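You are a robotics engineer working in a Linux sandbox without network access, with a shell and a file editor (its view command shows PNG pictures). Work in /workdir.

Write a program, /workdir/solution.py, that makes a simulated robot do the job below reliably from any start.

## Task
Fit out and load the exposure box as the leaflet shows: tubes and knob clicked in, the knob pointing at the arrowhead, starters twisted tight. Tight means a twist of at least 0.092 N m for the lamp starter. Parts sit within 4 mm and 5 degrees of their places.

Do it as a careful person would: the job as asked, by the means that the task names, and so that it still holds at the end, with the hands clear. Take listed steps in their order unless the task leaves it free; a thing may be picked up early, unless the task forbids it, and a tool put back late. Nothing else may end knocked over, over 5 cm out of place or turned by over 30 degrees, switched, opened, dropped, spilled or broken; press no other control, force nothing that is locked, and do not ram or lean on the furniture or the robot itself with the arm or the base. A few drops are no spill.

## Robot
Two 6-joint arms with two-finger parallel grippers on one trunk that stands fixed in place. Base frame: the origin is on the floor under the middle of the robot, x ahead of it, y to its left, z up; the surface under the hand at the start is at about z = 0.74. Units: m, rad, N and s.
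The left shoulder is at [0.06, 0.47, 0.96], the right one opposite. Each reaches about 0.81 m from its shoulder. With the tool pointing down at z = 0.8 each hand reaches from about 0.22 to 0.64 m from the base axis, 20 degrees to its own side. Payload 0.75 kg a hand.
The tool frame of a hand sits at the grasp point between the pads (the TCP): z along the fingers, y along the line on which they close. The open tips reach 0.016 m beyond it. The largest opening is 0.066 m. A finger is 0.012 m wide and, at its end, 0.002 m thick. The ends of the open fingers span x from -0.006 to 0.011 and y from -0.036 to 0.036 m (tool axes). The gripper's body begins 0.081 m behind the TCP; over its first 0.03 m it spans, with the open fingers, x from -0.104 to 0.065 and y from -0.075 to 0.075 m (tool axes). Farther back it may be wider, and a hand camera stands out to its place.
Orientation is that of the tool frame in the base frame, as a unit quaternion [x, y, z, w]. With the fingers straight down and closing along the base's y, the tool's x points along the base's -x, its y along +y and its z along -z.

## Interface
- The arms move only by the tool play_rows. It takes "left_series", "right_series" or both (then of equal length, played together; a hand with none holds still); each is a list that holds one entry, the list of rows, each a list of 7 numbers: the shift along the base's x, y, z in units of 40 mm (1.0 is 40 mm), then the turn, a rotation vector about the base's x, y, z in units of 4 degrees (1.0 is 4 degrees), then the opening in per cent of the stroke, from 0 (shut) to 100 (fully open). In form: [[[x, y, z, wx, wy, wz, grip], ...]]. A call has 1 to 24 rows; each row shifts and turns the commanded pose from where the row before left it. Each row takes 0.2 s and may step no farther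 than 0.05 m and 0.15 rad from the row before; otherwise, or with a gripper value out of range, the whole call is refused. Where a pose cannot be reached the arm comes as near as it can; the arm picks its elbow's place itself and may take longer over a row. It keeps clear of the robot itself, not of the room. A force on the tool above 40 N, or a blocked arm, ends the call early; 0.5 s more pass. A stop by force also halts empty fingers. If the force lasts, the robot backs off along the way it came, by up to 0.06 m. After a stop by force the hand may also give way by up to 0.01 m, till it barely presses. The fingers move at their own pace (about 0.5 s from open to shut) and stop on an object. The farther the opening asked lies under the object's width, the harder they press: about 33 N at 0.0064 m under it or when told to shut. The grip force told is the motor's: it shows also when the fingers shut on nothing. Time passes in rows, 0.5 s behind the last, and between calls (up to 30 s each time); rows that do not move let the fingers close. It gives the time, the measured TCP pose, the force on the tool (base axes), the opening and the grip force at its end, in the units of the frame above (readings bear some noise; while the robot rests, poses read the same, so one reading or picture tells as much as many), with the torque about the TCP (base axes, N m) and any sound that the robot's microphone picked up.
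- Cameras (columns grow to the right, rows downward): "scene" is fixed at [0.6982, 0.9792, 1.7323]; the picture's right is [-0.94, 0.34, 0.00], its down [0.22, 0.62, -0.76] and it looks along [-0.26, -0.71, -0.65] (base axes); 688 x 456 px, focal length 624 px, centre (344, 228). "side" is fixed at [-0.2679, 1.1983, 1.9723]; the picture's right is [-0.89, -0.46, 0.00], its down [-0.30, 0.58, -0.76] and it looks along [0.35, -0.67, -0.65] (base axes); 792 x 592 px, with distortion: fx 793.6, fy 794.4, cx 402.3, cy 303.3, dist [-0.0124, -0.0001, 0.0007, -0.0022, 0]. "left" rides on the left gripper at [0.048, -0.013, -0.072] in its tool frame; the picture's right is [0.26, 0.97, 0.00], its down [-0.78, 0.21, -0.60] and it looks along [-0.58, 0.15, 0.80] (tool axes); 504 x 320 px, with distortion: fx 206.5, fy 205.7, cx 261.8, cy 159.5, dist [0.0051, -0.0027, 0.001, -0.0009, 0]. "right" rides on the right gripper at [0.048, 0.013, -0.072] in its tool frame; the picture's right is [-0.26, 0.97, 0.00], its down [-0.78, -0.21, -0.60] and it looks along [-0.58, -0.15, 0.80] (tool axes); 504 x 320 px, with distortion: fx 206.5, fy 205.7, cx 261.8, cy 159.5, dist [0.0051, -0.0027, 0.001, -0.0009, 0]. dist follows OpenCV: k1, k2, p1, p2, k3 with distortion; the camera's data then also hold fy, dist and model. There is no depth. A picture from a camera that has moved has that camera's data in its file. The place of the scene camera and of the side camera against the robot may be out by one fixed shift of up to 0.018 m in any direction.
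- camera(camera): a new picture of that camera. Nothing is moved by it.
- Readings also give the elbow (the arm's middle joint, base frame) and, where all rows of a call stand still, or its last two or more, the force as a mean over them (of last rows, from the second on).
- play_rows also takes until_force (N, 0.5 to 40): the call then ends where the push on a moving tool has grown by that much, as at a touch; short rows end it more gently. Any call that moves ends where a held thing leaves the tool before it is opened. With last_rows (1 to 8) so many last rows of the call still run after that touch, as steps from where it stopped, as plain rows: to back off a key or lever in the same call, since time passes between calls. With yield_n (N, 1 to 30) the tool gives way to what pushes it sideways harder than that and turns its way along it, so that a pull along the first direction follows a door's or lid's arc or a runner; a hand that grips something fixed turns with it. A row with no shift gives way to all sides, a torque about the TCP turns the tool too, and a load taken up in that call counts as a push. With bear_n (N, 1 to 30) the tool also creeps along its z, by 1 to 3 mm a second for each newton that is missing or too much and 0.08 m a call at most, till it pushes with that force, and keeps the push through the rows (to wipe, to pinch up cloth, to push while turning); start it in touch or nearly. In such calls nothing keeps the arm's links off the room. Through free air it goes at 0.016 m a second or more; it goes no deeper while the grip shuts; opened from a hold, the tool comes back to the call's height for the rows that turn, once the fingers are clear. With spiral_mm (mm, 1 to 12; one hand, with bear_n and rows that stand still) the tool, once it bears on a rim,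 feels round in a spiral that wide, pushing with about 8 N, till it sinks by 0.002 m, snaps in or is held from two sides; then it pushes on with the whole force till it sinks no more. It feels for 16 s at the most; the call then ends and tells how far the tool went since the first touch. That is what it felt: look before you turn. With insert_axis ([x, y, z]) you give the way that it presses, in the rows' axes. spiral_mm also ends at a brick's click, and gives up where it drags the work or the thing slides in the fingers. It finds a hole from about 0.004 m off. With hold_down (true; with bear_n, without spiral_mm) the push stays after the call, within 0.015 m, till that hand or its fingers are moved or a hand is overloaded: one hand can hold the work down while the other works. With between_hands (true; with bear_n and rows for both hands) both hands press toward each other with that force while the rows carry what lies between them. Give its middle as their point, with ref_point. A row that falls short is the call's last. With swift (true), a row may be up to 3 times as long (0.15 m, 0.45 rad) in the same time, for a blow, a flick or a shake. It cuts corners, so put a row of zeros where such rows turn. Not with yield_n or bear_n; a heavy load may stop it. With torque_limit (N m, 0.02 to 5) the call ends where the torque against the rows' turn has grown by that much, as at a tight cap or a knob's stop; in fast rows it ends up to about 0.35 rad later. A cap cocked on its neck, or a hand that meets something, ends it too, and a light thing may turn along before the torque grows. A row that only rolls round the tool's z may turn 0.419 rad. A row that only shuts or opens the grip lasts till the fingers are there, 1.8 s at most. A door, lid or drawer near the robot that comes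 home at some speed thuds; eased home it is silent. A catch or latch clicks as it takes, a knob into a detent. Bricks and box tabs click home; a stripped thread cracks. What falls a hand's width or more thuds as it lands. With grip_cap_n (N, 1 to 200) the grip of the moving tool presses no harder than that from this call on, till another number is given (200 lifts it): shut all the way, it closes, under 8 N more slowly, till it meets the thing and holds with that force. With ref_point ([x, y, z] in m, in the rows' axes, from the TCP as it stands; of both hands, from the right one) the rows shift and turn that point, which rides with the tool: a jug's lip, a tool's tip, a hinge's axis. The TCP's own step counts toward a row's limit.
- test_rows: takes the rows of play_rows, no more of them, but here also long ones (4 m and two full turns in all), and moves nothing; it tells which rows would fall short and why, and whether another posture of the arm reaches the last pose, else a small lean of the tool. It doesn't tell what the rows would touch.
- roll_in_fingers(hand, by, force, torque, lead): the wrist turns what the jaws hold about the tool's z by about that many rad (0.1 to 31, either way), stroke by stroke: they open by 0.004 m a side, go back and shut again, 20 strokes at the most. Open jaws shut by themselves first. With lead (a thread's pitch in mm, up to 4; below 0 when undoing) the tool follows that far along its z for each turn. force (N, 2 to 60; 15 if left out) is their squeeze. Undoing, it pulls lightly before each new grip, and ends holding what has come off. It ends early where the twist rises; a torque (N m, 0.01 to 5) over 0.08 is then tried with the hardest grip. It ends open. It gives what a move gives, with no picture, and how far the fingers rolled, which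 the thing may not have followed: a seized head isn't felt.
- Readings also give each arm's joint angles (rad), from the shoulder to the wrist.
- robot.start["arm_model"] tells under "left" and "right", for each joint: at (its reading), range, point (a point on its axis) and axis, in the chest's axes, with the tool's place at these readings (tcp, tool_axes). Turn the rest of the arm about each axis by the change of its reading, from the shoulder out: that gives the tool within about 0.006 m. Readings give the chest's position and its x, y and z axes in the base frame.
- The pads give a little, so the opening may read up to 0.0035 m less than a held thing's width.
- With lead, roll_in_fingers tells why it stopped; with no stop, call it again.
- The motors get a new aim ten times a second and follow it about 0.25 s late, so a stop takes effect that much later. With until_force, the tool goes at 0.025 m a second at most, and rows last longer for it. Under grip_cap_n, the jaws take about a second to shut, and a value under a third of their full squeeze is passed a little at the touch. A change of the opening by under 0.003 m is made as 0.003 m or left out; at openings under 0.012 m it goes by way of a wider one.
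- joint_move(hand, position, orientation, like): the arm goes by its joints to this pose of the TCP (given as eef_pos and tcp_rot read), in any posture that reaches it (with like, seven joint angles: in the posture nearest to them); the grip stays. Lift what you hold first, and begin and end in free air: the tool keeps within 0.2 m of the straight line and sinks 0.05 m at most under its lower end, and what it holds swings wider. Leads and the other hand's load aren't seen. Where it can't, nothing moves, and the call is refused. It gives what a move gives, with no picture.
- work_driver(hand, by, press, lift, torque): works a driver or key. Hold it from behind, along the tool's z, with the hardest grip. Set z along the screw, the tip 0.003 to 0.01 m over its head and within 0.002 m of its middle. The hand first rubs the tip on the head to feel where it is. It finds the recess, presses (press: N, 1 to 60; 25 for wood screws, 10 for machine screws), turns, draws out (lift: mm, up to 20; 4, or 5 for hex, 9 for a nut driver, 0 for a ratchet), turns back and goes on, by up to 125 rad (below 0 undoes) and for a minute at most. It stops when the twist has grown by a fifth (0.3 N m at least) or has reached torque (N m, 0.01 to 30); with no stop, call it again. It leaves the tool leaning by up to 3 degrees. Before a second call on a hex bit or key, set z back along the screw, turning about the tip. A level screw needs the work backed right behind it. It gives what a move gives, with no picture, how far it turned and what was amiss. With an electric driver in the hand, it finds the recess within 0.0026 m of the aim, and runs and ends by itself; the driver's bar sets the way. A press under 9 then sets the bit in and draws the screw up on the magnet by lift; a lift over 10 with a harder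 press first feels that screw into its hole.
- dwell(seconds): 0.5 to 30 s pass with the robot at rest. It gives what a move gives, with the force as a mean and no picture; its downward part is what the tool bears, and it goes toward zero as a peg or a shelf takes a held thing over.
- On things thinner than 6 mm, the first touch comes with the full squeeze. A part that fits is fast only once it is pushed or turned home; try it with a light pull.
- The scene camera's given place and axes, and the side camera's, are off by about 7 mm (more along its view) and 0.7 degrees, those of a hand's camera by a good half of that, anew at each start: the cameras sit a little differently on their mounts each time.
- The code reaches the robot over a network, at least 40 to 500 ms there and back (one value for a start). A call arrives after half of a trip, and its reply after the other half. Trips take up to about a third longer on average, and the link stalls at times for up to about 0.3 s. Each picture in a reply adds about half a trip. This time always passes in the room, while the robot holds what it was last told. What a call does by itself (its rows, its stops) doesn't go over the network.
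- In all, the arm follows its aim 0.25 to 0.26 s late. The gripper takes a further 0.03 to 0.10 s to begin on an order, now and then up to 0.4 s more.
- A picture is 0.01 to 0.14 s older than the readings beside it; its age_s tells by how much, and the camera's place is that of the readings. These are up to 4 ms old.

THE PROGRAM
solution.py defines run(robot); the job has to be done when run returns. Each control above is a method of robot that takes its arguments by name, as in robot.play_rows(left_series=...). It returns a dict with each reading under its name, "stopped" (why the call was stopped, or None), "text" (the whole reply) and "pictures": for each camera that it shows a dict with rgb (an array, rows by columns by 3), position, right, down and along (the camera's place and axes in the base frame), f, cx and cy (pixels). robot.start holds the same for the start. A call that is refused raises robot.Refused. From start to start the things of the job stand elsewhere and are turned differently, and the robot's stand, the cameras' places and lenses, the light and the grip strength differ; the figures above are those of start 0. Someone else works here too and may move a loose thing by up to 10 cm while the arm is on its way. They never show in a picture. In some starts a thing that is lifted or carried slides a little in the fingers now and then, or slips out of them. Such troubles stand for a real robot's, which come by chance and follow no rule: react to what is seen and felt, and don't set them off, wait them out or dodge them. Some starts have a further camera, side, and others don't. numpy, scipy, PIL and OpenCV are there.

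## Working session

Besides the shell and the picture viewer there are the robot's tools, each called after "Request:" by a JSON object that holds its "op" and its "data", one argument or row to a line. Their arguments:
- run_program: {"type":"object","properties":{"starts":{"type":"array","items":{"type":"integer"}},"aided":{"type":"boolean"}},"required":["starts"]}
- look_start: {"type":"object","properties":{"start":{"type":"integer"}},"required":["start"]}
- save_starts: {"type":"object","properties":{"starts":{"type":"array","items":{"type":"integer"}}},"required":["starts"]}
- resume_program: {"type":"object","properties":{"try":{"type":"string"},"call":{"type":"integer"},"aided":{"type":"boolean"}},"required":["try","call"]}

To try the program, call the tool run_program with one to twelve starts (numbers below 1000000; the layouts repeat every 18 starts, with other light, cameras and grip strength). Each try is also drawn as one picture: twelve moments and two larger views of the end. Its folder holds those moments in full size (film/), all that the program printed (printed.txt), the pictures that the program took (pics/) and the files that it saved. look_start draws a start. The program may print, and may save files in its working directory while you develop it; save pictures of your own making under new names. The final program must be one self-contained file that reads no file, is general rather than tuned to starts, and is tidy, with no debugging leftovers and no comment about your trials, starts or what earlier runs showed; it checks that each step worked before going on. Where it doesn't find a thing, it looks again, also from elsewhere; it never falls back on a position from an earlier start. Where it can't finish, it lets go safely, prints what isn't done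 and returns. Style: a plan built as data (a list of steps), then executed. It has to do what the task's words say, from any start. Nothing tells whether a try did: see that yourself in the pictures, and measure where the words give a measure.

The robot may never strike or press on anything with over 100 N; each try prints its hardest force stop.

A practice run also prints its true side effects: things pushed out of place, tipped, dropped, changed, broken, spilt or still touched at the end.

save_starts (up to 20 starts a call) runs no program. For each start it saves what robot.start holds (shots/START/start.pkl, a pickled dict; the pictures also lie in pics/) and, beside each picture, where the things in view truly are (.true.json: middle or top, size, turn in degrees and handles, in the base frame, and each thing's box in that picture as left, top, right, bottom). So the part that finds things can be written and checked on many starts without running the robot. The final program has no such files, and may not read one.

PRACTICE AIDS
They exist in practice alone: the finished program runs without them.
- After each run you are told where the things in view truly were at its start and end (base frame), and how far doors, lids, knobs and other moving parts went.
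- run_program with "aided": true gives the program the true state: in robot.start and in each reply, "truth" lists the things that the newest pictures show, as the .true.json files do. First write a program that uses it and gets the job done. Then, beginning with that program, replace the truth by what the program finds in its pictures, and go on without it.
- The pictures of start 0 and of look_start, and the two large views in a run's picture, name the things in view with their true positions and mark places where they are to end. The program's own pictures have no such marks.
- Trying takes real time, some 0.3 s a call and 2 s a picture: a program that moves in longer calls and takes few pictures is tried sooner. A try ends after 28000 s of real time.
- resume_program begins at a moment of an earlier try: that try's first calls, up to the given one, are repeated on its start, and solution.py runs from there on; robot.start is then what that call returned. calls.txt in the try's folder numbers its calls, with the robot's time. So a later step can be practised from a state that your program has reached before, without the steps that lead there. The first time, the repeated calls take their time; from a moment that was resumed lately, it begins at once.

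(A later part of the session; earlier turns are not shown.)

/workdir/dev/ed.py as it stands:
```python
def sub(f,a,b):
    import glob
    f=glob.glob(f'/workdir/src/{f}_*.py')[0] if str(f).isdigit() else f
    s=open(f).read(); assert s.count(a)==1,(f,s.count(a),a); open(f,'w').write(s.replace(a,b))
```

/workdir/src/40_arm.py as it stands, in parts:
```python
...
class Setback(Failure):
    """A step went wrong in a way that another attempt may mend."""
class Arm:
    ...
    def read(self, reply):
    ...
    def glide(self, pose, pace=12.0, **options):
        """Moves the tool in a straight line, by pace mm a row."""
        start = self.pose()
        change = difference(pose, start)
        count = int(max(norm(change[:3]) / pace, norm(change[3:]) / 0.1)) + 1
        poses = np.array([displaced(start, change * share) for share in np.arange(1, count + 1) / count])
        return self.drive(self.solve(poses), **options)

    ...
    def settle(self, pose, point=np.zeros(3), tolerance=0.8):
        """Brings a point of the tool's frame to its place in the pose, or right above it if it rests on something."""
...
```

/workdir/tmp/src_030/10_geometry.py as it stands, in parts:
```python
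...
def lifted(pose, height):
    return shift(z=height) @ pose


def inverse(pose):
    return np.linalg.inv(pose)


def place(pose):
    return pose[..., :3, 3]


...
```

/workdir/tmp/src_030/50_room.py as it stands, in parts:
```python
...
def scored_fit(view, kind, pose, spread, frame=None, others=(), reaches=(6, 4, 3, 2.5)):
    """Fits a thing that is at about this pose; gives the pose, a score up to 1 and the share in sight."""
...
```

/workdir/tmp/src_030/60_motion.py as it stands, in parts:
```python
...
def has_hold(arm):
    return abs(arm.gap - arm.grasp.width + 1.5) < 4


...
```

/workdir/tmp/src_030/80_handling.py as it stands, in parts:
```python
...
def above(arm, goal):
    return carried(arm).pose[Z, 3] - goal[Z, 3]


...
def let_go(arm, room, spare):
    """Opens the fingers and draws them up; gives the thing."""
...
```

```bash
cd /workdir && ls && wc -l src/* && cat src/85_fitting*
```

```text
build.sh
dev
pics
runs
shots
solution.py
src
start0
tmp
   138 src/10_geometry.py
   196 src/20_shapes.py
   282 src/30_vision.py
   182 src/40_arm.py
   320 src/50_room.py
   121 src/60_motion.py
   169 src/65_survey.py
   146 src/70_planning.py
   157 src/80_handling.py
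   246 src/85_fitting.py
    15 src/88_plan.py
    27 src/90_main.py
  1999 total
# ---------------------------------------------------------------------------------------------------------------
# Putting the parts in their places
# ---------------------------------------------------------------------------------------------------------------

TIGHT_READING = 0.16
RUB_REACH, RUB_PUSH = 2.0, 2.0
PAD_PLAY = 2.2
# Looks at the loaded box that have its panel in sight: x, y and heading in degrees, in its own frame.
LAST_LOOKS = [(0, 55, 90), (-30, -10, 180), (0, -55, 270)]
# Offsets from the aim at which a part is tried, one after the other, till it slips into its guide.
FEELING = [(radius * np.cos(2.4 * k), radius * np.sin(2.4 * k)) for k, radius in enumerate(np.linspace(0, 2.2, 18))]
# How far a part may seem off its place: sideways and in height in mm, tilted and turned in degrees.
LIMITS = {'tube': (6, 6, 15, np.inf), 'starter': (6, 6, 15, np.inf), 'knob': (6, 6, 15, 4.5), 'glass': (3, 4, 3.5, 2.5),
          'screen': (2.6, 4, 3.5, 2.5), 'pad': (2.4, 4, 3.5, 1.6), 'weight': (4, 8, 10, np.inf)}
LEEWAY = np.array([1.2, 0, 0, 2])


@dataclass
class Step:
    """An action that leaves a part of a kind at a pose in the frame of its base.

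    The part meets its guide at the entry height above that pose and slides down to the rest height; finish ends it.
    """
    name: str
    action: object
    kind: str
    base: str
    pose: np.ndarray
    entry: float = 0.0
    rest: float = 0.0
    finish: object = None

    @property
    def fastened(self):
        return self.finish in (click_in, twist_tight)


def goal_of(room, step):
    return room.fitted(step.base).pose @ step.pose


def as_seen(view, room, arm, base):
    """How the picture has the base moved from where it is known: that is what is left of the arm's errors."""
    others = room.besides(base) + ([carried(arm)] if arm.held else [])
    spread = (2, 2, 1.5, 0.005, 0.005, 0.008 if base is room.box else 0.02)
    return fit(view, base.shape, base.pose, spread, view.pose, others, (7, 4, 3, 2.5))[0] @ inverse(base.pose)


def sinks_in(arm, step, aim, tool):
    """Lowers the held part by stages for as long as it follows; tells whether it got well into its guide."""
    well_in = (step.entry + 2 * step.rest) / 3
    for height in np.unique(np.maximum(step.entry - np.array([5, 12, np.inf]), step.rest - 1.5))[::-1]:
        arm.glide(lifted(tool, height), 4, touching=True)
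        if above(arm, aim) > max(height + 2.5, well_in):
            arm.glide(arm.pose(), push=-9 * UP)
        if above(arm, aim) > height + 2.5:
            break
    return above(arm, aim) < well_in


def lower_into(arm, room, step, goal):
    """Brings the held part down into its guide, feeling around for it; gives the goal as the arm has it."""
    lowest = shift(z=arm.held.shape.corners[0, Z]) if step.kind != 'tube' else shift()
    travel(arm, room, arm.solve(lifted(goal @ inverse(arm.held.pose), step.entry + 22)))
    for x, y in FEELING:
        arm.glide(lifted(goal @ inverse(arm.held.pose), step.entry + 6))
        aim = as_seen(look_in_hand(arm), room, arm, room.fitted(step.base)) @ goal
        tool = shift(x, y) @ aim @ inverse(arm.held.pose)
        centres, radii = hand_spheres(arm.gap)
        if joint_margin(arm.solve(tool)) < -0.1 or room.clearance(transform(tool, centres), radii) < -3:
            raise Setback(f'the hand cannot take the {step.kind} to its place as it lies in the fingers')
        arm.settle(lifted(tool, step.entry + 5), place(arm.held.pose @ lowest))
        if step.finish is rub_in or sinks_in(arm, step, aim, tool):
            return aim
    raise Setback(f'the {step.kind} did not go into its place')


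def lay_in(arm, room, aim):
    """Lets go of a part that its guide holds in place."""
    arm.relax()
    return let_go(arm, room, 8), True


def centre_in(arm, room, aim):
    """Eases a part that has play in its seat off the bottom, centres it and lets go."""
    arm.glide(lifted(arm.pose(), 2), touching=True)
    arm.settle(lifted(aim, above(arm, aim)) @ inverse(arm.held.pose), place(arm.held.pose), 0.7)
    return let_go(arm, room, 8), True


def rub_in(arm, room, aim):
    """Lowers a part into a seat too shallow to be felt and moves it around, so that it drops off the rim."""
    tool = lifted(aim, -1) @ inverse(arm.held.pose)
    arm.glide(tool, 4, touching=True)
    for way in np.array([(1, 1, 0), (-1, -1, 0), (1, -1, 0), (-1, 1, 0)]) @ aim[:3, :3].T:
        arm.glide(shift(*RUB_REACH * way) @ tool, 2, push=RUB_PUSH * way)
    arm.glide(tool, 2, touching=True)
    return lay_in(arm, room, aim)


def push_till_click(arm, tool):
    for force in 14, 21, 26, 30:
        halfway = shift(*(place(arm.pose()) - place(tool))[:2] / 2) @ tool
        if arm.clicked or arm.glide(halfway, 3, push=-force * UP)['stopped']:
            break
    arm.relax()


def click_in(arm, room, aim):
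    """Pushes the part home while it is held, and with the fingertips if it slides in them."""
    push_till_click(arm, aim @ inverse(arm.held.pose))
    thing = let_go(arm, room, 7)
    if not arm.fast:
        tips = np.array([PAD_MIDDLE, 0, 16])
        top = place(aim) * (1, 1, 0) + UP * transform(aim, thing.shape.points)[:, Z].max()
        tool = shift(*top - place(arm.pose() @ shift(*tips))) @ arm.pose()
        arm.grip(7 if thing.kind == 'tube' else 12)
        arm.settle(lifted(tool, 10), tips)
        arm.glide(lifted(tool, 2), 4, touching=True)
        push_till_click(arm, tool)
        arm.glide(lifted(arm.pose(), HOVER))
    return thing, arm.fast


def twisting_stroke(arm, room, thing):
    """The longest run of tool poses, 4 degrees apart, that turn a starter clockwise with a fairly upright tool."""
    tools = thing.pose @ turn(Z, -circle(90)) @ np.array([[grasp.pose] for grasp in GRASPS['starter'][:len(TILTS)]])
    joints = arm.solve(tools)
    centres, radii = hand_spheres(30)
    usable = (joint_margin(joints) > 0.02) & (room.clearance(transform(tools, centres), radii, [thing]) > 1)
    usable &= np.abs(joints - np.roll(joints, -1, 1)).max(-1) < 0.3
    runs = np.cumprod([np.roll(usable, -k, 1) for k in range(36)], 0).sum(0)
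    merit = runs - 0.45 * np.abs(TILTS)[:, None] - 0.5 * norm(joints - arm.joints) - 100 * (runs < 4)
    tilt, first = np.unravel_index(merit.argmax(), merit.shape)
    return np.roll(tools[tilt], -first, 0)[:runs[tilt, first] + 1]


def twist_tight(arm, room, aim):
    """Turns the starter, stroke by stroke, well beyond its quarter turn, till the fingers slip on it at its stop.

    The stop shows in the twist at the wrist or, failing that, in that the starter resists a pull.
    """
    arm.relax()
    thing = let_go(arm, room, 12)
    thing.pose, degrees, signs = aim, 0, 0
    stroke = twisting_stroke(arm, room, thing)
    while degrees < 260 and signs < 2 and len(stroke) > 3:
        travel(arm, room, arm.solve(lifted(stroke[0], 30)))
        tools = as_seen(arm.view(), room, arm, room.box) @ stroke
        arm.settle(lifted(tools[0], 22), place(BETWEEN_PADS), 1.0)
        arm.glide(tools[0], 8, touching=True)
        arm.grip(0)
        if not has_hold(arm):
            raise Setback('the starter is not in its socket')
        tools = tools[1:]
        while len(tools) and signs < 2:
            part, tools = np.split(tools, [max(3, (124 - degrees) // 4)])
            arm.drive(arm.solve(part[::-2][::-1]), push=-5 * UP)
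            degrees += 4 * len(part)
            twist = abs(arm.torque @ arm.pose()[:3, Z])
            signs += degrees >= 124 and (twist > TIGHT_READING or degrees > 200 and resists_pull(arm))
        arm.grip(33)
        arm.glide(lifted(arm.pose(), 30))
    arm.glide(lifted(arm.pose(), 20))
    return thing, signs >= 2


def misfit(arm, room, base, thing, goal, view):
    """The shift and turn by which the picture has a part off its place on its base."""
    moved, others = as_seen(view, room, arm, base), room.besides(thing)
    results = [scored_fit(view, thing.kind, pose, (3, 3, 2, 0.02, 0.02, 0.08), None, others, (9, 6, 4, 3, 2.5))
               for pose in (moved @ goal, thing.pose)]
    pose, score, _ = max(results, key=lambda result: result[1])
    if score < 0.5 * LOOKS[thing.kind].enough:
        raise Setback(f'the {thing.kind} does not show in its place')
    thing.pose = inverse(moved) @ pose
    return difference(thing.pose, goal)


def over_the_well(room, pose):
    """The pose, at its own height, centred on the box's well and squared with it."""
    well = room.box.pose @ shift(y=WELL_Y)
    offset = to_vector(inverse(well) @ pose)
    return well @ shift(z=offset[Z]) @ turn(Z, np.pi * np.rint(offset[5] / np.pi))


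def is_off(kind, error, leeway):
    """Whether an error is too large. The leeway, from 0 to 1, eases the check toward the task's limits."""
    measures = np.abs([norm(error[:2]), error[2], norm(error[3:5]) / DEG, error[5] / DEG])
    return (measures > LIMITS[kind] + leeway * LEEWAY).any()


def put_in(arms, room, step, leeway):
    """Fetches a part, puts it in its place and checks it there."""
    arm, goal = fetch(arms, room, step.kind, goal_of(room, step))
    drift = np.eye(4) if arm.fast else lower_into(arm, room, step, goal) @ inverse(goal)
    if step.finish is centre_in:
        goal = over_the_well(room, goal)
    thing, done = step.finish(arm, room, drift @ goal)
    room.lost[step.kind] = thing.middle
    view = (leeway or not step.fastened) and look(arm, room, thing.middle, 140 if step.fastened else 210)
    error = misfit(arm, room, room.fitted(step.base), thing, goal, view or arm.view())
    if not done:
        raise Setback(f'the {step.kind} is not fast')
    if is_off(step.kind, error, leeway):
        raise Setback(f'the {step.kind} is {norm(error[:3]):.1f} mm and {norm(error[3:]) / DEG:.1f} degrees off')
    thing.pose, thing.fitted = goal if step.fastened else displaced(goal, error * ON_THE_LEVEL), True


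def push_home(arm, room, aim, base_error):
    """Pushes the base back with the part that lies in it, by going beyond the aim by their play; then centres that."""
    beyond = shift(*np.clip(-2 * base_error[:2], -PAD_PLAY, PAD_PLAY)) @ aim
    arm.settle(beyond @ inverse(arm.held.pose), place(arm.held.pose), 0.7)
    part, _ = centre_in(arm, room, aim)
    part.fitted = True


def true_up(arms, room, step, leeway):
    """Checks from three sides that a loaded part and its base are still centred; if not, draws them back."""
    box, part = room.box.pose, room.fitted(step.kind)
    stack = part, room.fitted(step.base)
    arm, goals = handiest(arms, room, part.middle), [over_the_well(room, thing.pose) for thing in stack]
    views = [look(arm, room, place(box @ shift(x, y, 60)), 220, to_vector(box)[5] + heading * DEG) or arm.view()
             for x, y, heading in LAST_LOOKS]
    errors = ON_THE_LEVEL * np.mean([[misfit(arm, room, room.box, thing, goal, view) for view in views]
                                     for thing, goal in zip(stack, goals)], 1)
    for thing, goal, error in zip(stack, goals, errors):
        thing.pose = displaced(goal, error)
    if any(is_off(step.kind, error, leeway) for error in errors):
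        if leg := next_leg(arms, room, part, part.pose):
            seen = as_seen(hover(arms, room, leg), room, leg.arm, part)
            close_on(leg.arm, room, part, seen @ leg.tool)
            push_home(leg.arm, room, displaced(leg.arm.source, -errors[0]), errors[1])
        raise Setback(f'the {step.kind} or the {step.base} was {norm(errors[:, :2]).max():.1f} mm off')


def clear_hands(arms, room):
    """Leaves the hands empty and clear; what is still held goes back to the table."""
    for arm in arms:
        if arm.held and has_hold(arm) and lift_out(arm, room):
            put_aside(arms, arm, room)
        elif not is_parked(arm):
            if arm.held:
                room.lost[arm.held.kind], arm.held = carried(arm).middle, None
            arm.grip(max(arm.gap + 10, 30))
            arm.glide(lifted(arm.pose(), 40))
```

```bash
cd /workdir && cat src/40_arm*
```

```text
# ---------------------------------------------------------------------------------------------------------------
# One arm with its hand and camera
# ---------------------------------------------------------------------------------------------------------------

FULL_GAP = 66.0
ENCODER_STEP = 0.00153
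STIFFNESS = np.array([155, 280, 320, 40, 125, 15]) * 1000.0
FRICTION = np.array([2, 8.5, 2.5, 1.5, 3.5, 3.3]) / 1000
WEIGHTS = {'hand': 17.0, 'glass': 4.4, 'screen': 1.0, 'pad': 1.2, 'weight': 2.2}
HAND_MIDDLE = np.array([0, 0, -130.0])
MOST_LOAD = 12200.0
# The robot keeps these spheres of the hand (x, y, z, radius) clear of its stand's edge (x, z) and of a ball-shaped
# plinth under each shoulder.
GUARDED = np.array([(x, side * y, z, radius) for side in (-1, 1) for x, y, z, radius in (
    (3, 33, 9, 14), (1, 35, -21, 25), (1, 37, -50, 37), (-3, 51, -86, 34), (-99, 12, -113, 20), (58, 17, -82, 10),
    (0, 0, -154, 45), (0, 0, -193, 42))], float)
STAND_EDGE, PLINTH_MIDDLE, PLINTH_RADIUS = np.array([174.0, 91.0]), np.array([0, 0, -110.0]), 113.0
NO_PUSH, SAGGING = np.zeros(3), np.array([0, 1, 1, 0, 0, 0])


class Failure(Exception):
    """The job can't go on."""


class Setback(Failure):
    """A step went wrong in a way that another attempt may mend."""


class Arm:
    """Moves the true tool frame, making up for the joints' zero errors and friction."""

    def __init__(self, robot, side):
        self.robot, self.side = robot, side
        self.outward = 1 if side == 'left' else -1
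        self.mirror = np.array([-1, 1, 1, -1, 1, -1]) if side == 'left' else np.ones(6)
        shoulder = np.add(robot.start['chest position'], robot.start['arm_model'][side]['point'][1])
        self.told_base = self.base = shift(*(1000 * shoulder - TABLE_HEIGHT * UP))
        self.zero, self.sightings = np.zeros(6), []
        self.held, self.grasp, self.source, self.clicked, self.fast = None, None, None, False, False
        self.read(robot.start)
        self.aim, self.opening = self.joints, self.gap
        picture = robot.start['pictures'][side]
        camera = shift(*(1000 * np.array(picture['position']) - TABLE_HEIGHT * UP))
        camera[:3, :3] = Rotation.from_matrix(np.c_[picture['right'], picture['down'], picture['along']]).as_matrix()
        self.told_mount = self.mount = inverse(self.pose()) @ camera
        self.mounts, self.casts = [], []

    def read(self, reply):
        self.joints = np.delete(reply[f'{self.side}_joint angles'], 2) * self.mirror
        self.gap = 1000 * reply[f'{self.side}_finger_gap']
        self.force = np.array(reply[f'{self.side}_contact_force'])
        self.torque = np.array(reply[f'{self.side}_wrist_torque'])
        for sound in re.findall('snap|pop', ' '.join(re.findall('^heard.*', reply.get('text', ''), re.MULTILINE))):
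            self.clicked = self.fast = sound == 'snap'
        return reply

    def pose(self, joints=None):
        return self.base @ forward((self.joints if joints is None else joints) + self.zero)

    def solve(self, pose):
        return backward(inverse(self.base) @ pose) - self.zero

    def command(self, aims, **options):
        """Plays rows through the given joint commands."""
        rows, last = [], self.aim
        for aim in aims:
            step = difference(forward(aim), forward(last))
            count = int(max(norm(step[:3]) / 44, norm(step[3:]) / 0.135)) + 1
            poses = forward(np.linspace(last, aim, count + 1))
            steps = difference(poses[1:], poses[:-1]) / np.repeat([40, 4 * DEG], 3)
            rows += [[*step.tolist(), 100 * min(self.opening / FULL_GAP, 1)] for step in steps]
            last = aim
        self.aim = last
        for first in range(0, len(rows), 24):
            reply = self.read(self.robot.play_rows(**{f'{self.side}_series': [rows[first:first + 24]]}, **options))
            if reply['stopped'] or 'out of reach' in reply['text']:
                self.aim = self.joints + bool(reply['stopped']) * self.leads(self.joints, SAGGING, NO_PUSH)
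                break
        return reply

    def leads(self, joints, ways, push):
        """How far the commands must lead joints that move these ways (1, 0, -1) while the tool pushes."""
        slopes = jacobian(joints + self.zero)
        burdens = [(WEIGHTS['hand'], HAND_MIDDLE)]
        if self.held:
            burdens.append((WEIGHTS.get(self.held.kind, 0), place(self.held.pose)))
        sag = sum(weight * (slopes[Z] + np.cross(slopes[3:].T, self.pose(joints)[:3, :3] @ point)[:, Z])
                  for weight, point in burdens) / STIFFNESS
        load = push @ slopes[:3] / STIFFNESS
        ways = np.where(np.abs(load) > FRICTION, np.sign(load), ways)
        return sag + load + ways * (FRICTION + 0.37 * np.abs(sag + load))

    def overload(self, tools, kind, points):
        """By how many mm the tool is too far out for the shoulder to lift a thing that is at these points."""
        hand, load = (norm((spots - place(self.base))[..., :2])
                      for spots in (place(tools @ shift(*HAND_MIDDLE)), points))
        weight = WEIGHTS.get(kind, 0)
        return (WEIGHTS['hand'] * hand + weight * load - MOST_LOAD) / (WEIGHTS['hand'] + weight)

    def stand_margin(self, tools):
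        """By how many mm the hand is farther from the stand than the robot demands."""
        centres = transform(self.told_base @ forward(self.solve(tools)), GUARDED[:, :3])
        to_edge = norm(np.maximum(centres[..., [X, Z]] - STAND_EDGE, 0))
        to_plinth = norm(centres - place(self.told_base) - PLINTH_MIDDLE) - PLINTH_RADIUS
        return (np.minimum(to_edge, to_plinth) - GUARDED[:, 3]).min(-1)

    def drive(self, path, push=NO_PUSH, touching=False, **options):
        """Leads the joints along a path, a row for each entry. In free air it learns where the command stands."""
        last, ways, aims = self.joints, np.zeros(6), []
        for share, joints in zip(np.arange(1, len(path) + 1) / len(path), path):
            moving = np.abs(joints - last) > 0.65 * ENCODER_STEP
            ways, last = np.where(moving, np.sign(joints - last), ways), np.where(moving, joints, last)
            aims.append(last + self.leads(last, ways, share * push))
        reply = self.command(aims + aims[-1:], **options)
        if not (touching or push.any() or reply['stopped']):
            miss = difference(forward(self.joints), forward(last))
            self.aim = self.aim + (self.joints - last) * 0.7 / max(1, norm(miss[:3]) / 15, norm(miss[3:]) / 0.05)
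        return reply

    def glide(self, pose, pace=12.0, **options):
        """Moves the tool in a straight line, by pace mm a row."""
        start = self.pose()
        change = difference(pose, start)
        count = int(max(norm(change[:3]) / pace, norm(change[3:]) / 0.1)) + 1
        poses = np.array([displaced(start, change * share) for share in np.arange(1, count + 1) / count])
        return self.drive(self.solve(poses), **options)

    def nudge(self, step, point):
        """Shifts a point of the tool's frame by a short step, with the wrist's joints alone."""
        slopes = jacobian(self.joints + self.zero)
        slopes[:3] += np.cross(slopes[3:].T, self.pose()[:3, :3] @ point).T
        weights = np.array([1, 1, 1, 25, 25, 100])
        change = np.linalg.lstsq(weights[:, None] * slopes[:, 3:], weights * step, rcond=0.02)[0]
        self.drive([self.joints + np.r_[0, 0, 0, change]])

    def settle(self, pose, point=np.zeros(3), tolerance=0.8):
        """Brings a point of the tool's frame to its place in the pose, or right above it if it rests on something."""
        for attempt in range(6):
            error = difference(pose @ shift(*point), self.pose() @ shift(*point))
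            if attempt and error[Z] < 0:
                pose, error[Z] = shift(z=-error[Z]) @ pose, 0
            if norm(error[:3]) > 3.5 or norm(error[3:]) > 0.03:
                self.glide(pose)
            elif norm(error[[0, 1, 5]] * (1, 1, 70)) > tolerance:
                self.nudge(error * (1, 1, 0, 1, 1, 1), point)
            else:
                break

    def relax(self):
        """Stops pushing. A stretched arm may spring up at that, and is then brought down again."""
        pose = self.pose()
        for _ in range(3):
            self.glide(pose, touching=True)
            if self.pose()[Z, 3] < pose[Z, 3] + 3:
                break

    def grip(self, opening, **options):
        self.opening = opening
        return self.command([self.aim], **options)

    def view(self):
        picture = self.robot.camera(camera=self.side)['pictures'][self.side]
        view = View(picture, self.pose() @ self.mount)
        view.joints = self.joints
        if len(self.mounts) < 14 and self.gap > FULL_GAP - 3:
            self.measure_mount(view)
        to_camera = inverse(self.mount)
        for side, part in product((-1, 1), (np.vstack([FINGER_TIP, FINGER_WAIST, FINGER_ROOT]), KNUCKLE)):
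            view.cover(transform(to_camera, on_finger(part, self.gap, side)))
        if len(self.casts) < 18:
            self.casts.append(view.own_cast())
        view.cast = np.median(self.casts, 0)
        return view

    def measure_mount(self, view):
        """Finds how the camera sits on the hand from where the fingers show."""
        view.pose = self.told_mount
        tool, share = fit_fingers(view, self.gap, (np.eye(4), self.told_mount, (6, 6, 12, 0.01, 0.01, 0.01)))
        self.mounts.append((share, difference(inverse(tool) @ self.told_mount, self.told_mount)))
        best = sorted(self.mounts, key=lambda mount: -mount[0])[:len(self.mounts) // 3 + 1]
        self.mount = displaced(self.told_mount, np.median([error for _, error in best], 0))
        view.pose = self.pose() @ self.mount
```

```bash
cd /workdir && cat src/80_handling* && cat src/88_plan* src/90_main*
```

```text
# ---------------------------------------------------------------------------------------------------------------
# Taking, carrying and leaving things
# ---------------------------------------------------------------------------------------------------------------

HOVER = 50.0
BETWEEN_PADS = shift(PAD_MIDDLE, 0, 9)


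def carried(arm):
    """The held thing as it stands in the room."""
    return Thing(arm.held.kind, arm.pose() @ arm.held.pose)


def above(arm, goal):
    return carried(arm).pose[Z, 3] - goal[Z, 3]


def fit_between_pads(view, thing, pads):
    """The pose of a held thing, which may have slid or swung between the pads."""
    shape = LANDMARKS.get(thing.kind, thing.shape)
    if thing.kind == 'glass' and (pose := by_the_print(view, thing.pose, [Y, Z])) is not None:
        return fit(view, shape, pose, (1.5, 0.3, 2, 0.025, 0.02, 0.005), pads, (), (4, 3, 2.5))[0]
    lever = norm(thing.middle - place(pads)) + thing.shape.radius
    swings = pads @ turn(Y, np.array([-2, -1, 1, 2]) * min(5 / lever, 0.12)) @ inverse(pads)
    starts = np.vstack([shift(z=[0, -3, -6, -9]), shift(*np.outer(pads[:3, X], [-5, 5])), swings]) @ thing.pose
    fits = [fit(view, shape, pose, (2.5, 0.3, 1, 0.008, 2 / lever, 0.01), pads, (), (10, 6, 4, 3, 2.5))
            for pose in starts]
    merits = np.array([(met - 0.15).sum() * max(0.1, 0.5 + agreement(view, shape, pose)[0][0]) for pose, met in fits])
    pose = fits[merits.argmax() if merits.max() > 1.3 * merits[0] + 3 else 0][0]
    return pose @ turn(Z, line_angle(view, pose)) if thing.kind == 'knob' else pose


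def look_in_hand(arm):
    """Takes a picture and finds in it how the thing lies between the fingers."""
    if not has_hold(arm):
        raise Setback(f'the {arm.held.kind} is not between the fingers')
    view = arm.view()
    arm.held.pose = inverse(arm.pose()) @ fit_between_pads(view, carried(arm), arm.pose() @ BETWEEN_PADS)
    return view


def resists_pull(arm):
    """Tries with a light pull whether what the fingers grip is fast, and gives way again if it is."""
    start = arm.pose()
    arm.glide(lifted(start, 9), 5, touching=True)
    fast = arm.pose()[Z, 3] < start[Z, 3] + 3.5
    if fast:
        arm.glide(start, touching=True)
    return fast


def let_go(arm, room, spare):
    """Opens the fingers and draws them up; gives the thing."""
    thing = carried(arm)
    arm.grip(arm.grasp.width + spare)
    arm.held = None
    room.things.append(thing)
    arm.glide(lifted(arm.pose(), HOVER))
    return thing


def lift_out(arm, room):
    """Lifts the held thing, unless it is fast in the box; tells whether it came.

    On the table, what is heavy and far out is drawn in too.
    """
    thing, tool = carried(arm), arm.pose()
    in_the_box = room.over_the_box(thing.middle)
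    arm.fast = in_the_box and thing.kind in ('tube', 'starter', 'knob') and resists_pull(arm)
    if not arm.fast:
        inward = 0 if in_the_box else max(arm.overload(tool, thing.kind, thing.middle) + 15, 0)
        arm.glide(shift(*inward * unit(place(arm.base)[:2] - place(tool)[:2]), 25) @ tool)
    return not arm.fast


def hover(arms, room, leg):
    """Brings the open hand above the thing; gives its picture."""
    make_way(arms, room, leg.arm)
    leg.arm.grasp, leg.arm.opening = leg.grasp, leg.grasp.opening
    travel(leg.arm, room, leg.arm.solve(lifted(leg.tool, HOVER)))
    return leg.arm.view()


def close_on(arm, room, thing, tool):
    """Comes down around the thing and grips it."""
    room.misses.append(tool)
    arm.glide(lifted(tool, 24))
    arm.settle(lifted(tool, 24), tolerance=1.3)
    if arm.glide(tool, 8, touching=True)['stopped'] or arm.pose()[Z, 3] > tool[Z, 3] + 5:
        raise Setback(f'the fingers met something at the {thing.kind}')
    arm.grip(0)
    if not has_hold(arm):
        room.things = room.things if thing.fitted else room.besides(thing)
        raise Setback(f'the fingers did not shut on the {thing.kind}')
    room.things.remove(thing)
    miss = to_vector(inverse(arm.pose()) @ tool) * (1, 0, 1, 0, 1, 0)
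    arm.held, arm.clicked = Thing(thing.kind, from_vector(miss) @ inverse(arm.grasp.pose)), False
    room.misses.pop()
    arm.source = tool @ inverse(arm.grasp.pose)


def set_down(arm, room, pose):
    """Leaves the held thing at this pose, on a level."""
    travel(arm, room, arm.solve(lifted(pose @ inverse(arm.held.pose), 30)))
    look_in_hand(arm)
    tool = pose @ inverse(arm.held.pose)
    arm.glide(lifted(tool, 8))
    if 'out of reach' in arm.glide(lifted(tool, -2), 4, touching=True)['text'] and above(arm, pose) > 6:
        room.misses.append(tool)
        raise Setback(f'the arm does not get low enough to set the {arm.held.kind} down')
    arm.relax()
    thing = let_go(arm, room, arm.grasp.opening - arm.grasp.width)
    thing.pose = shift(*(place(thing.pose) - place(pose))[:2]) @ pose
    room.lost[thing.kind] = thing.middle
    return thing


def put_aside(arms, arm, room):
    """Sets the held thing down where it was taken or, if that was in the box, on the table if there is room."""
    thing, pose = carried(arm), arm.source
    if room.over_the_box(place(pose)) and len(places := resting_places(arms, room, thing, pose)):
        costs, tools = grasp_costs(arm, room, thing, places, arm.grasp, arm.grasp.opening)
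        if np.isfinite(costs.min()):
            pose = tools[costs.argmin()] @ inverse(arm.grasp.pose)
    set_down(arm, room, pose)


def choose(arms, room, kind, goal, begun):
    """A loose thing of the kind and its next leg: the one that is under way, else the nearest that can be taken."""
    look_for(arms, room, [kind], room.lost.get(kind), 6 if room.loose(kind) else None)
    if not room.loose(kind):
        raise Failure(f'no {kind} was found')
    for thing in sorted(room.loose(kind), key=lambda thing: norm(thing.middle - begun)):
        room.lost[kind] = thing.middle
        if leg := next_leg(arms, room, thing, goal):
            return thing, leg
    raise Setback(f'no grasp takes a {kind} to its place')


def fetch(arms, room, kind, goal):
    """Ends with a thing of the kind in a hand that can take it to the goal; gives that arm and the goal as gripped."""
    begun = place(goal)
    for _ in range(10):
        thing, leg = choose(arms, room, kind, goal, begun)
        arm, planned, begun = leg.arm, thing.pose, thing.middle
        room.update(hover(arms, room, leg), [kind], thing)
        tool = thing.pose @ inverse(planned) @ leg.tool
        change = difference(tool, leg.tool)
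        if thing not in room.things or norm(change[:3]) > 8 or norm(change[3:]) > 0.15:
            continue
        close_on(arm, room, thing, tool)
        if not lift_out(arm, room) and norm(difference(leg.end, arm.source) * np.repeat([1, 15], 3)) > 9:
            raise Setback(f'the {kind} is stuck')
        if leg.last:
            return arm, leg.end
        begun = set_down(arm, room, leg.end).middle
    raise Setback(f'the {kind} could not be brought')
ATTEMPTS = 7
ALONG_Y = turn(Z, np.pi / 2) @ LYING
PLAN = [
    *(Step(f'tube {number}', put_in, 'tube', 'box', shift(x, WELL_Y, 22) @ ALONG_Y, 17, 1.5, click_in)
      for number, x in enumerate(CLIP_XS[::-1], 1)),
    *(Step(f'starter {number}', put_in, 'starter', 'box', shift(x, SOCKET_Y, 40.5), 12, 0.5, twist_tight)
      for number, x in enumerate(SOCKET_XS[::-1], 1)),
    Step('knob', put_in, 'knob', 'box', shift(*SHAFT, 34.8), 10, 1.5, click_in),
    Step('glass', put_in, 'glass', 'box', shift(0, WELL_Y, LEDGE_Z), 5.5, 0, rub_in),
    Step('screen', put_in, 'screen', 'box', shift(0, WELL_Y, LEDGE_Z + PANE_Z), 13, 0, centre_in),
    Step('pad', put_in, 'pad', 'screen', shift(z=2), 26, 0, centre_in),
    *(Step(f'weight {number}', put_in, 'weight', 'pad', shift(0, y, 21), 29, 0, lay_in)
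      for number, y in enumerate((PIN_Y, -PIN_Y), 1)),
    Step('centring', true_up, 'pad', 'screen', shift(z=2)),
]
def persist(arms, room, step):
    """Carries out a step, starting over after each setback."""
    for attempt in range(ATTEMPTS):
        try:
            if attempt:
                clear_hands(arms, room)
                take_stock(arms, room, step.kind, goal_of(room, step))
            return step.action(arms, room, step, min(attempt / 4, 1))
        except Setback as setback:
            print(f'{step.name}, attempt {attempt + 1}: {setback}')
    raise Failure(f'gave up on {step.name}')


def run(robot):
    arms, room, waiting = [Arm(robot, 'left'), Arm(robot, 'right')], Room(), list(PLAN)
    try:
        survey(arms, room)
        while waiting:
            persist(arms, room, waiting[0])
            print(f'{waiting.pop(0).name}: done')
    except Exception as trouble:
        print(f'Stopped: {trouble}. Not done: {", ".join(step.name for step in waiting)}.')
    try:
        clear_hands(arms, room)
        make_way(arms, room)
    except Exception as trouble:
        print(f'The arms are not parked: {trouble}.')
```

```bash
cd /workdir && cp -r src tmp/src_036 && python - <<'E'
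exec(open('dev/ed.py').read())
sub(85, """    arm.glide(lifted(arm.pose(), 2), touching=True)
    arm.settle(lifted(aim, above(arm, aim)) @ inverse(arm.held.pose), place(arm.held.pose), 0.7)
    return let_go(arm, room, 8), True
""", """    tool = aim @ inverse(arm.held.pose)
    for start in lifted(arm.pose(), 2), lifted(tool, 3):
        arm.glide(start, 4, touching=True)
        arm.settle(lifted(tool, above(arm, aim)), place(arm.held.pose), 0.7)
        if above(arm, aim) < 10:
            break
    return let_go(arm, room, 8), True
""")
sub(85, """    results = [scored_fit(view, thing.kind, pose, (3, 3, 2, 0.02, 0.02, 0.08), None, others, (9, 6, 4, 3, 2.5))
               for pose in (moved @ goal, thing.pose)]
    pose, score, _ = max(results, key=lambda result: result[1])
""", """    seated, left = (scored_fit(view, thing.kind, pose, (3, 3, 2, 0.02, 0.02, 0.08), None, others, (9, 6, 4, 3, 2.5))
                    for pose in (moved @ goal, thing.pose))
    pose, score, _ = left if left[1] > seated[1] + 0.015 else seated
""")
sub(80, """            raise Setback(f'the {kind} is stuck')
        if leg.last:
""", """            raise Setback(f'the {kind} is stuck')
        if not has_hold(arm):
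            raise Setback(f'the {kind} slipped out of the fingers')
        if leg.last:
""")
E
cat src/60_motion.py; cat src/65_survey.py
```

```text
# ---------------------------------------------------------------------------------------------------------------
# Moving through free air and looking
# ---------------------------------------------------------------------------------------------------------------

PARKED = np.array([0.0, -0.35, 1.95, 0.0, 1.5, 0.0])
SIGHT_LINE = unit(np.array([0.0, -0.36, 1.0]))


def has_hold(arm):
    return abs(arm.gap - arm.grasp.width + 1.5) < 4


def moving_spheres(arm):
    """The hand and what it holds, in the tool frame."""
    centres, radii = hand_spheres(arm.gap)
    if arm.held:
        points = transform(arm.held.pose, arm.held.shape.points[::max(1, len(arm.held.shape.points) // 120)])
        centres, radii = np.vstack([centres, points]), np.r_[radii, np.zeros(len(points))]
    return centres, radii


def raised(arm, joints, height):
    """The joints with the shoulder lifted until the tool is about that high."""
    tool = place(arm.pose(joints))
    angle = max(0.0, height - tool[Z]) / norm(tool[:2] - place(arm.base)[:2])
    return np.clip(joints + angle * np.array([0, -1, 0, 0, np.cos(joints[3]), 0]), JOINT_LOW - 0.1, JOINT_HIGH + 0.05)


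def rows_through(corners, pace):
    """Joints for each row of a move through the corners that starts and ends gently."""
    fine = np.vstack([np.linspace(a, b, 30) for a, b in zip(corners, corners[1:])])
    poses = forward(fine)
    steps = difference(poses[1:], poses[:-1])
    efforts = norm(steps[:, :3]) / pace, norm(steps[:, 3:]) / 0.125, np.abs(np.diff(fine[:, 2])) / 0.125
    effort = np.r_[0, np.cumsum(np.max(efforts, 0) + 1e-9)]
    speeds = np.ones(int(effort[-1]) + 3)
    speeds[[1, -2]], speeds[[0, -1]] = 0.7, 0.35
    marks = np.cumsum(speeds) / speeds.sum() * effort[-1]
    return np.stack([np.interp(marks, effort, column) for column in fine.T], -1)


def straightened(arm, start, end):
    """Joints between two postures that keep the tool as near the straight line as the arm can."""
    joints = np.linspace(start, end, 7)
    tools = arm.pose(joints)
    bulges = np.linspace(*place(tools[[0, -1]]), len(joints)) - place(tools)
    for share in 1.0, 0.5:
        straight = arm.solve(shift(*share * bulges.T) @ tools)[1:-1]
        in_range = joint_margin(straight).min() > min(joint_margin(joints).min(), 0)
        if in_range and norm(straight - joints[1:-1]).max() < 1:
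            return start, *straight, end
    return start, end


def clear_way(arm, room, joints):
    """The corners of the lowest way to the joints that is clear. A load is not swung out beyond the table."""
    centres, radii = moving_spheres(arm)
    ends = room.clearance(transform(arm.pose(np.array([arm.joints, joints])), centres), radii)
    ways = []
    for height in range(0, 400, 30):
        aloft = raised(arm, arm.joints, height), raised(arm, joints, height)
        corners = [arm.joints, *(straightened(arm, *aloft) if arm.held else aloft), joints]
        poses = arm.pose(rows_through(corners, 10.0))
        gone = norm(place(poses)[:, None] - place(poses[[0, -1]]))
        needed = np.minimum((ends - 4 + gone / 6).min(1), 20)
        ways.append(((room.clearance(transform(poses, centres), radii) - needed).min(), corners))
        if ways[-1][0] >= 0:
            break
    spare, corners = max(ways, key=lambda way: way[0])
    if spare < -15:
        raise Setback('there is no clear way for the arm')
    return corners


def travel(arm, room, joints):
    """Goes to the joints. Friction alone can stop a stretched arm, so after a stop it goes on, slowly, once."""
    for pace in 28.0 if arm.held else 38.0, 12.0:
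        stopped = arm.drive(rows_through(clear_way(arm, room, joints), pace))['stopped']
        if arm.held and (not has_hold(arm) or 'left the tool' in (stopped or '')):
            raise Setback(f'the {arm.held.kind} slipped from the fingers')
        if not stopped:
            return
    raise Setback(f'the arm was stopped on its way ({stopped})')


def is_parked(arm):
    return np.abs(arm.joints - PARKED).max() < 0.1


def make_way(arms, room, worker=None):
    """Parks the arms that have nothing to do."""
    for arm in arms:
        if arm is not worker and not is_parked(arm):
            travel(arm, room, PARKED)


def handiest(arms, room, point):
    """The arm that is best placed to look at a point; the other is parked."""
    arm = min(arms, key=lambda arm: norm(point - place(arm.base)) - 250 * (not is_parked(arm)))
    make_way(arms, room, arm)
    return arm


def look(arm, room, point, distance, heading=None, steepness=1.0, floor=0.0):
    """Takes a picture of a point from above, if asked with the picture's top toward a heading."""
    slants = np.vstack([[np.eye(4)]] + [turn(Z, circle(10)) @ turn(Y, slant * DEG) @ turn(Z, -circle(10))
                                        for slant in (12, 24, 36, 48)])
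    rays = combine(slants, turn(Z, circle(24)) @ DOWN)
    cameras = shift(*point) @ rays @ shift(z=-distance) @ turn(X, np.arcsin(SIGHT_LINE[Y]))
    tools = cameras @ inverse(arm.mount)
    joints = arm.solve(tools)
    cost = steepness * (angle_between(rays[:, :3, Z], -UP) / 0.4) ** 2 + 0.3 * norm(joints - arm.joints)
    if heading is not None:
        cost += 4 * angle_between(-cameras[:, :2, Y], np.array([np.cos(heading), np.sin(heading)]))
    usable = np.flatnonzero((joint_margin(joints) > 0.05) & (place(tools)[:, Z] > floor))
    centres, radii = moving_spheres(arm)
    for index in usable[cost[usable].argsort()]:
        if room.clearance(transform(tools[index], centres), radii) >= 22:
            travel(arm, room, joints[index])
            return arm.view()
    return None
# ---------------------------------------------------------------------------------------------------------------
# Finding the things, and the arms' own errors
# ---------------------------------------------------------------------------------------------------------------

AHEAD = shift(z=60)
ARM_SPREAD = np.r_[np.array([1, 1.5, 1.5, 3, 3, 3]) * DEG, [5, 5, 8], [0.3 * DEG] * 3]
# Looks as (x, y, distance, heading in degrees). BOX_LOOKS are in the box's frame, TABLE_LOOKS as for the left arm.
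FIRST_LOOKS = [(430, 0, 430, 0), (430, 0, 430, 180), (600, 0, 430, 180), (600, 150, 430, 180), (430, 250, 430, 90),
               (430, -250, 430, 270), (650, -150, 430, 0), (300, 0, 430, 180)]
BOX_LOOKS = [(0, -20, 280, 180), (0, -90, 190, 250), (0, 60, 200, 180), (-20, -90, 160, 130), (0, 40, 170, 90),
             (0, -60, 200, 20), (20, 40, 170, -40), (0, -90, 170, -90)]
TABLE_LOOKS = [(600, 170, 300, 180), (620, 420, 300, 180), (450, 420, 300, 180), (430, 260, 330, 270),
               (280, 420, 300, 180), (260, 260, 330, 250), (250, 60, 300, 180)]


def calibrate(arms, box):
    """Solves for the joints' zeros, the shoulders' poses and the box's place from all sightings of the box."""
    tables = [[np.array(column) for column in zip(*arm.sightings)] for arm in arms]
    spread = np.r_[np.tile(ARM_SPREAD, len(arms)), 100, 100, 0.5]

    def unpack(x):
        x = x * spread
        return ([(part[:6], displaced(arm.told_base, part[6:])) for arm, part in zip(arms, x[:-3].reshape(-1, 12))],
                displaced(box.pose, np.r_[x[-3:-1], 0, 0, 0, x[-1]]))

    def residuals(x):
        (errors, box_pose), parts = unpack(x), [x]
        for arm, (zero, base), (joints, cameras, weights) in (row for row in zip(arms, errors, tables) if row[2]):
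            misses = to_vector(inverse(base @ forward(joints + zero) @ AHEAD) @ box_pose @ cameras
                               @ inverse(arm.mount) @ AHEAD)
            misses = (weights @ misses[..., None])[..., 0]
            parts.append((misses / (1 + (misses ** 2).sum(1, keepdims=True) / 25) ** 0.25).ravel())
        return np.concatenate(parts)

    errors, box.pose = unpack(least_squares(residuals, np.zeros(len(spread))).x)
    for arm, (zero, base) in zip(arms, errors):
        arm.zero, arm.base = zero, base


def sight_box(arms, arm, room, view):
    """Fits the box to a picture, if enough of it shows, and learns from that."""
    shape, pose = room.box.shape, room.box.pose
    view.pose = arm.pose(view.joints) @ arm.mount
    if agreement(view, shape, pose)[1] < (0.25 if arm.sightings else 0.5):
        return
    if len(arm.sightings) < 3:
        poses = [displaced(pose, [0, 0, 0, 0, 0, angle * DEG]) for angle in np.linspace(-15, 15, 11)]
        pose = best_match(view, shape, poses, 25 if arm.sightings else 60, 21)[1]
    pose, met = fit(view, shape, pose, (10, 10, 15, 0.08, 0.08, 0.08), reaches=(14, 10, 6, 4, 3, 2.5))
    if met.mean() > 0.26:
        points, _, normals, _, _ = visible_edges(view, shape, pose, ())
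        slopes = edge_slopes(view, transform(pose, points), normals, view.pose @ inverse(arm.mount) @ AHEAD)
        doubt = inverse(slopes.T @ slopes / 12 + 1e-4 * np.eye(6)) + np.diag(np.repeat([0.4, 0.15 * DEG], 3) ** 2)
        arm.sightings.append((view.joints, inverse(pose) @ view.pose, np.linalg.cholesky(inverse(doubt)).T))
        calibrate(arms, room.box)


def find_box(view):
    for seed in patches_of(view, 'box'):
        pose, score, seen = search(view, 'box', seed)
        if score > LOOKS['box'].enough and seen > 0.6:
            return shift(*place(pose)[:2]) @ turn(Z, np.arctan2(pose[Y, X], pose[X, X]))
    return None


def find_leaflet(views, box):
    """The leaflet leans back behind the box; its foot and sides are sought as borders between paper and table."""
    inner = np.array([(0, y, 12) for y in range(-195, 196, 15)]
                     + [(0, y, z) for y in (-198, 198) for z in range(20, 130, 12)], float)
    outer = inner + np.where(inner[:, 2:] == 12, (10, 0, -22), np.sign(inner) * (0, 24, 0))
    best, spans = (0.0, box.pose @ shift(x=280)), np.array([200, 240, 0.6])
    for count in 25, 9, 9:
        x, y, angle = (np.linspace(-span, span, count) for span in spans)
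        poses = combine(best[1] @ shift(*np.meshgrid(x, y)), turn(Z, angle[::1 + count // 20]))
        inside, outside = (transform(poses @ turn(Y, 36 * DEG), points) for points in (inner, outer))
        score = sum((sample(view.colour('paper') * view.free, view.project(inside))
                     * sample(view.colour('table') * view.free, view.project(outside))).mean(1) for view in views)
        best, spans = (score.max(), poses[score.argmax()]), spans * 3 / count
    return best[1] @ turn(Y, 36 * DEG) if best[0] > 0.6 else None


def survey(arms, room):
    """Finds the box and the leaflet from high up, then lets each arm look at the box and over its side."""
    first, views = arms[-1], []
    for arm in arms:
        arm.drive(rows_through([arm.joints, raised(arm, arm.joints, 300), raised(arm, PARKED, 300)], 38))
    for x, y, distance, heading in FIRST_LOOKS:
        if view := look(first, room, (x, y, 0), distance, heading * DEG, floor=285):
            views.append((first, view))
            if not room.all('box') and (pose := find_box(view)) is not None:
                room.things.append(Thing('box', pose, True))
            if room.all('box'):
                sight_box(arms, first, room, view)
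        if len(first.sightings) >= 2 and len(views) >= 3:
            if (pose := find_leaflet(reposed(views), room.box)) is not None:
                room.things.append(Thing('leaflet', pose, True))
                break
    if not first.sightings:
        raise Failure('the box was not found')
    for arm in arms[::-1]:
        for number, (x, y, distance, heading) in enumerate(BOX_LOOKS * 2):
            if number >= len(BOX_LOOKS) and len(arm.sightings) >= 6:
                break
            point = transform(room.box.pose, [(x, y, 30)])[0]
            distance, floor = (distance, 90) if arm.sightings else (300, 170)
            if view := look(arm, room, point, distance, -heading * DEG * arm.outward, 0.4, floor):
                views.append((arm, view))
                sight_box(arms, arm, room, view)
        for x, y, distance, heading in TABLE_LOOKS:
            if view := look(arm, room, (x, y * arm.outward, 0), distance, heading * DEG * arm.outward, floor=120):
                views.append((arm, view))
                sight_box(arms, arm, room, view)
        travel(arm, room, PARKED)
    if (pose := find_leaflet(reposed(views), room.box)) is not None:
        room.things = room.besides(*room.all('leaflet')) + [Thing('leaflet', pose, True)]
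    for view in reposed(views)[::-1]:
        room.update(view)
    look_for(arms, room, room.missing())


def look_for(arms, room, kinds, near=None, most=None):
    """Looks over the table from more places, first around a point, while things of these kinds are missing."""
    spots = np.array([(x, y, 0) for x in (290, 450, 610) for y in (-520, -370, -220, -70, 70, 220, 370, 520)], float)
    if near is None:
        near = np.mean([thing.middle for thing in room.loose()] + [place(room.box.pose)], 0)
    spots = [near * (1, 1, 0)] * 2 + sorted(spots, key=lambda spot: norm(spot - near)) * 2
    for number, spot in enumerate(spots[:most]):
        if not set(kinds) & set(room.missing()):
            break
        arm = handiest(arms, room, spot)
        if view := look(arm, room, spot, 270, np.pi + (number % 2 + number // 26) * 1.6 * arm.outward, floor=110):
            room.update(view, kinds)


def follow_box(room, view):
    """Finds how the box has been shifted, if at all, and lets the parts that are fitted in it go along."""
    box, fits = room.box, []
    parts = [thing for thing in room.things if thing.fitted and thing.kind in PARTS]
    for reach in 0, 25, 110:
        poses = [displaced(box.pose, [0, 0, 0, 0, 0, angle]) for angle in np.linspace(-reach, reach, 13) / 200]
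        pose = best_match(view, box.shape, poses, reach, 25)[1] if reach else box.pose
        others = [Thing(part.kind, pose @ inverse(box.pose) @ part.pose) for part in parts]
        fits.append(fit(view, box.shape, pose, (10, 10, 1, 0.003, 0.003, 0.08), None, others, (14, 10, 6, 4, 3, 2.5)))
    pose, met = max(fits, key=lambda result: result[1].sum())
    change = difference(pose, box.pose) * ON_THE_LEVEL
    shifted = met.mean() > 0.2 and norm(change * (1, 1, 0, 0, 0, 150)) > 5
    motion = displaced(box.pose, shifted * change) @ inverse(box.pose)
    for thing in box, *parts:
        thing.pose = motion @ thing.pose
    return motion


def take_stock(arms, room, kind, goal):
    """Looks again at the box, where a part that was lost may have fallen into its place, and where it was last."""
    if view := look(handiest(arms, room, room.box.middle), room, room.box.middle, 300, floor=110):
        fallen = Thing(kind, follow_box(room, view) @ goal)
        if kind in room.missing():
            room.things.append(fallen)
        room.update(view, [kind], fallen)
    if (spot := room.lost.get(kind)) is not None:
        if view := look(handiest(arms, room, spot), room, spot, 230, floor=110):
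            room.update(view, [kind])


def reposed(views):
    """The pictures, with their cameras' poses by what is now known of the arms."""
    for arm, view in views:
        view.pose = arm.pose(view.joints) @ arm.mount
    return [view for _, view in views]
```

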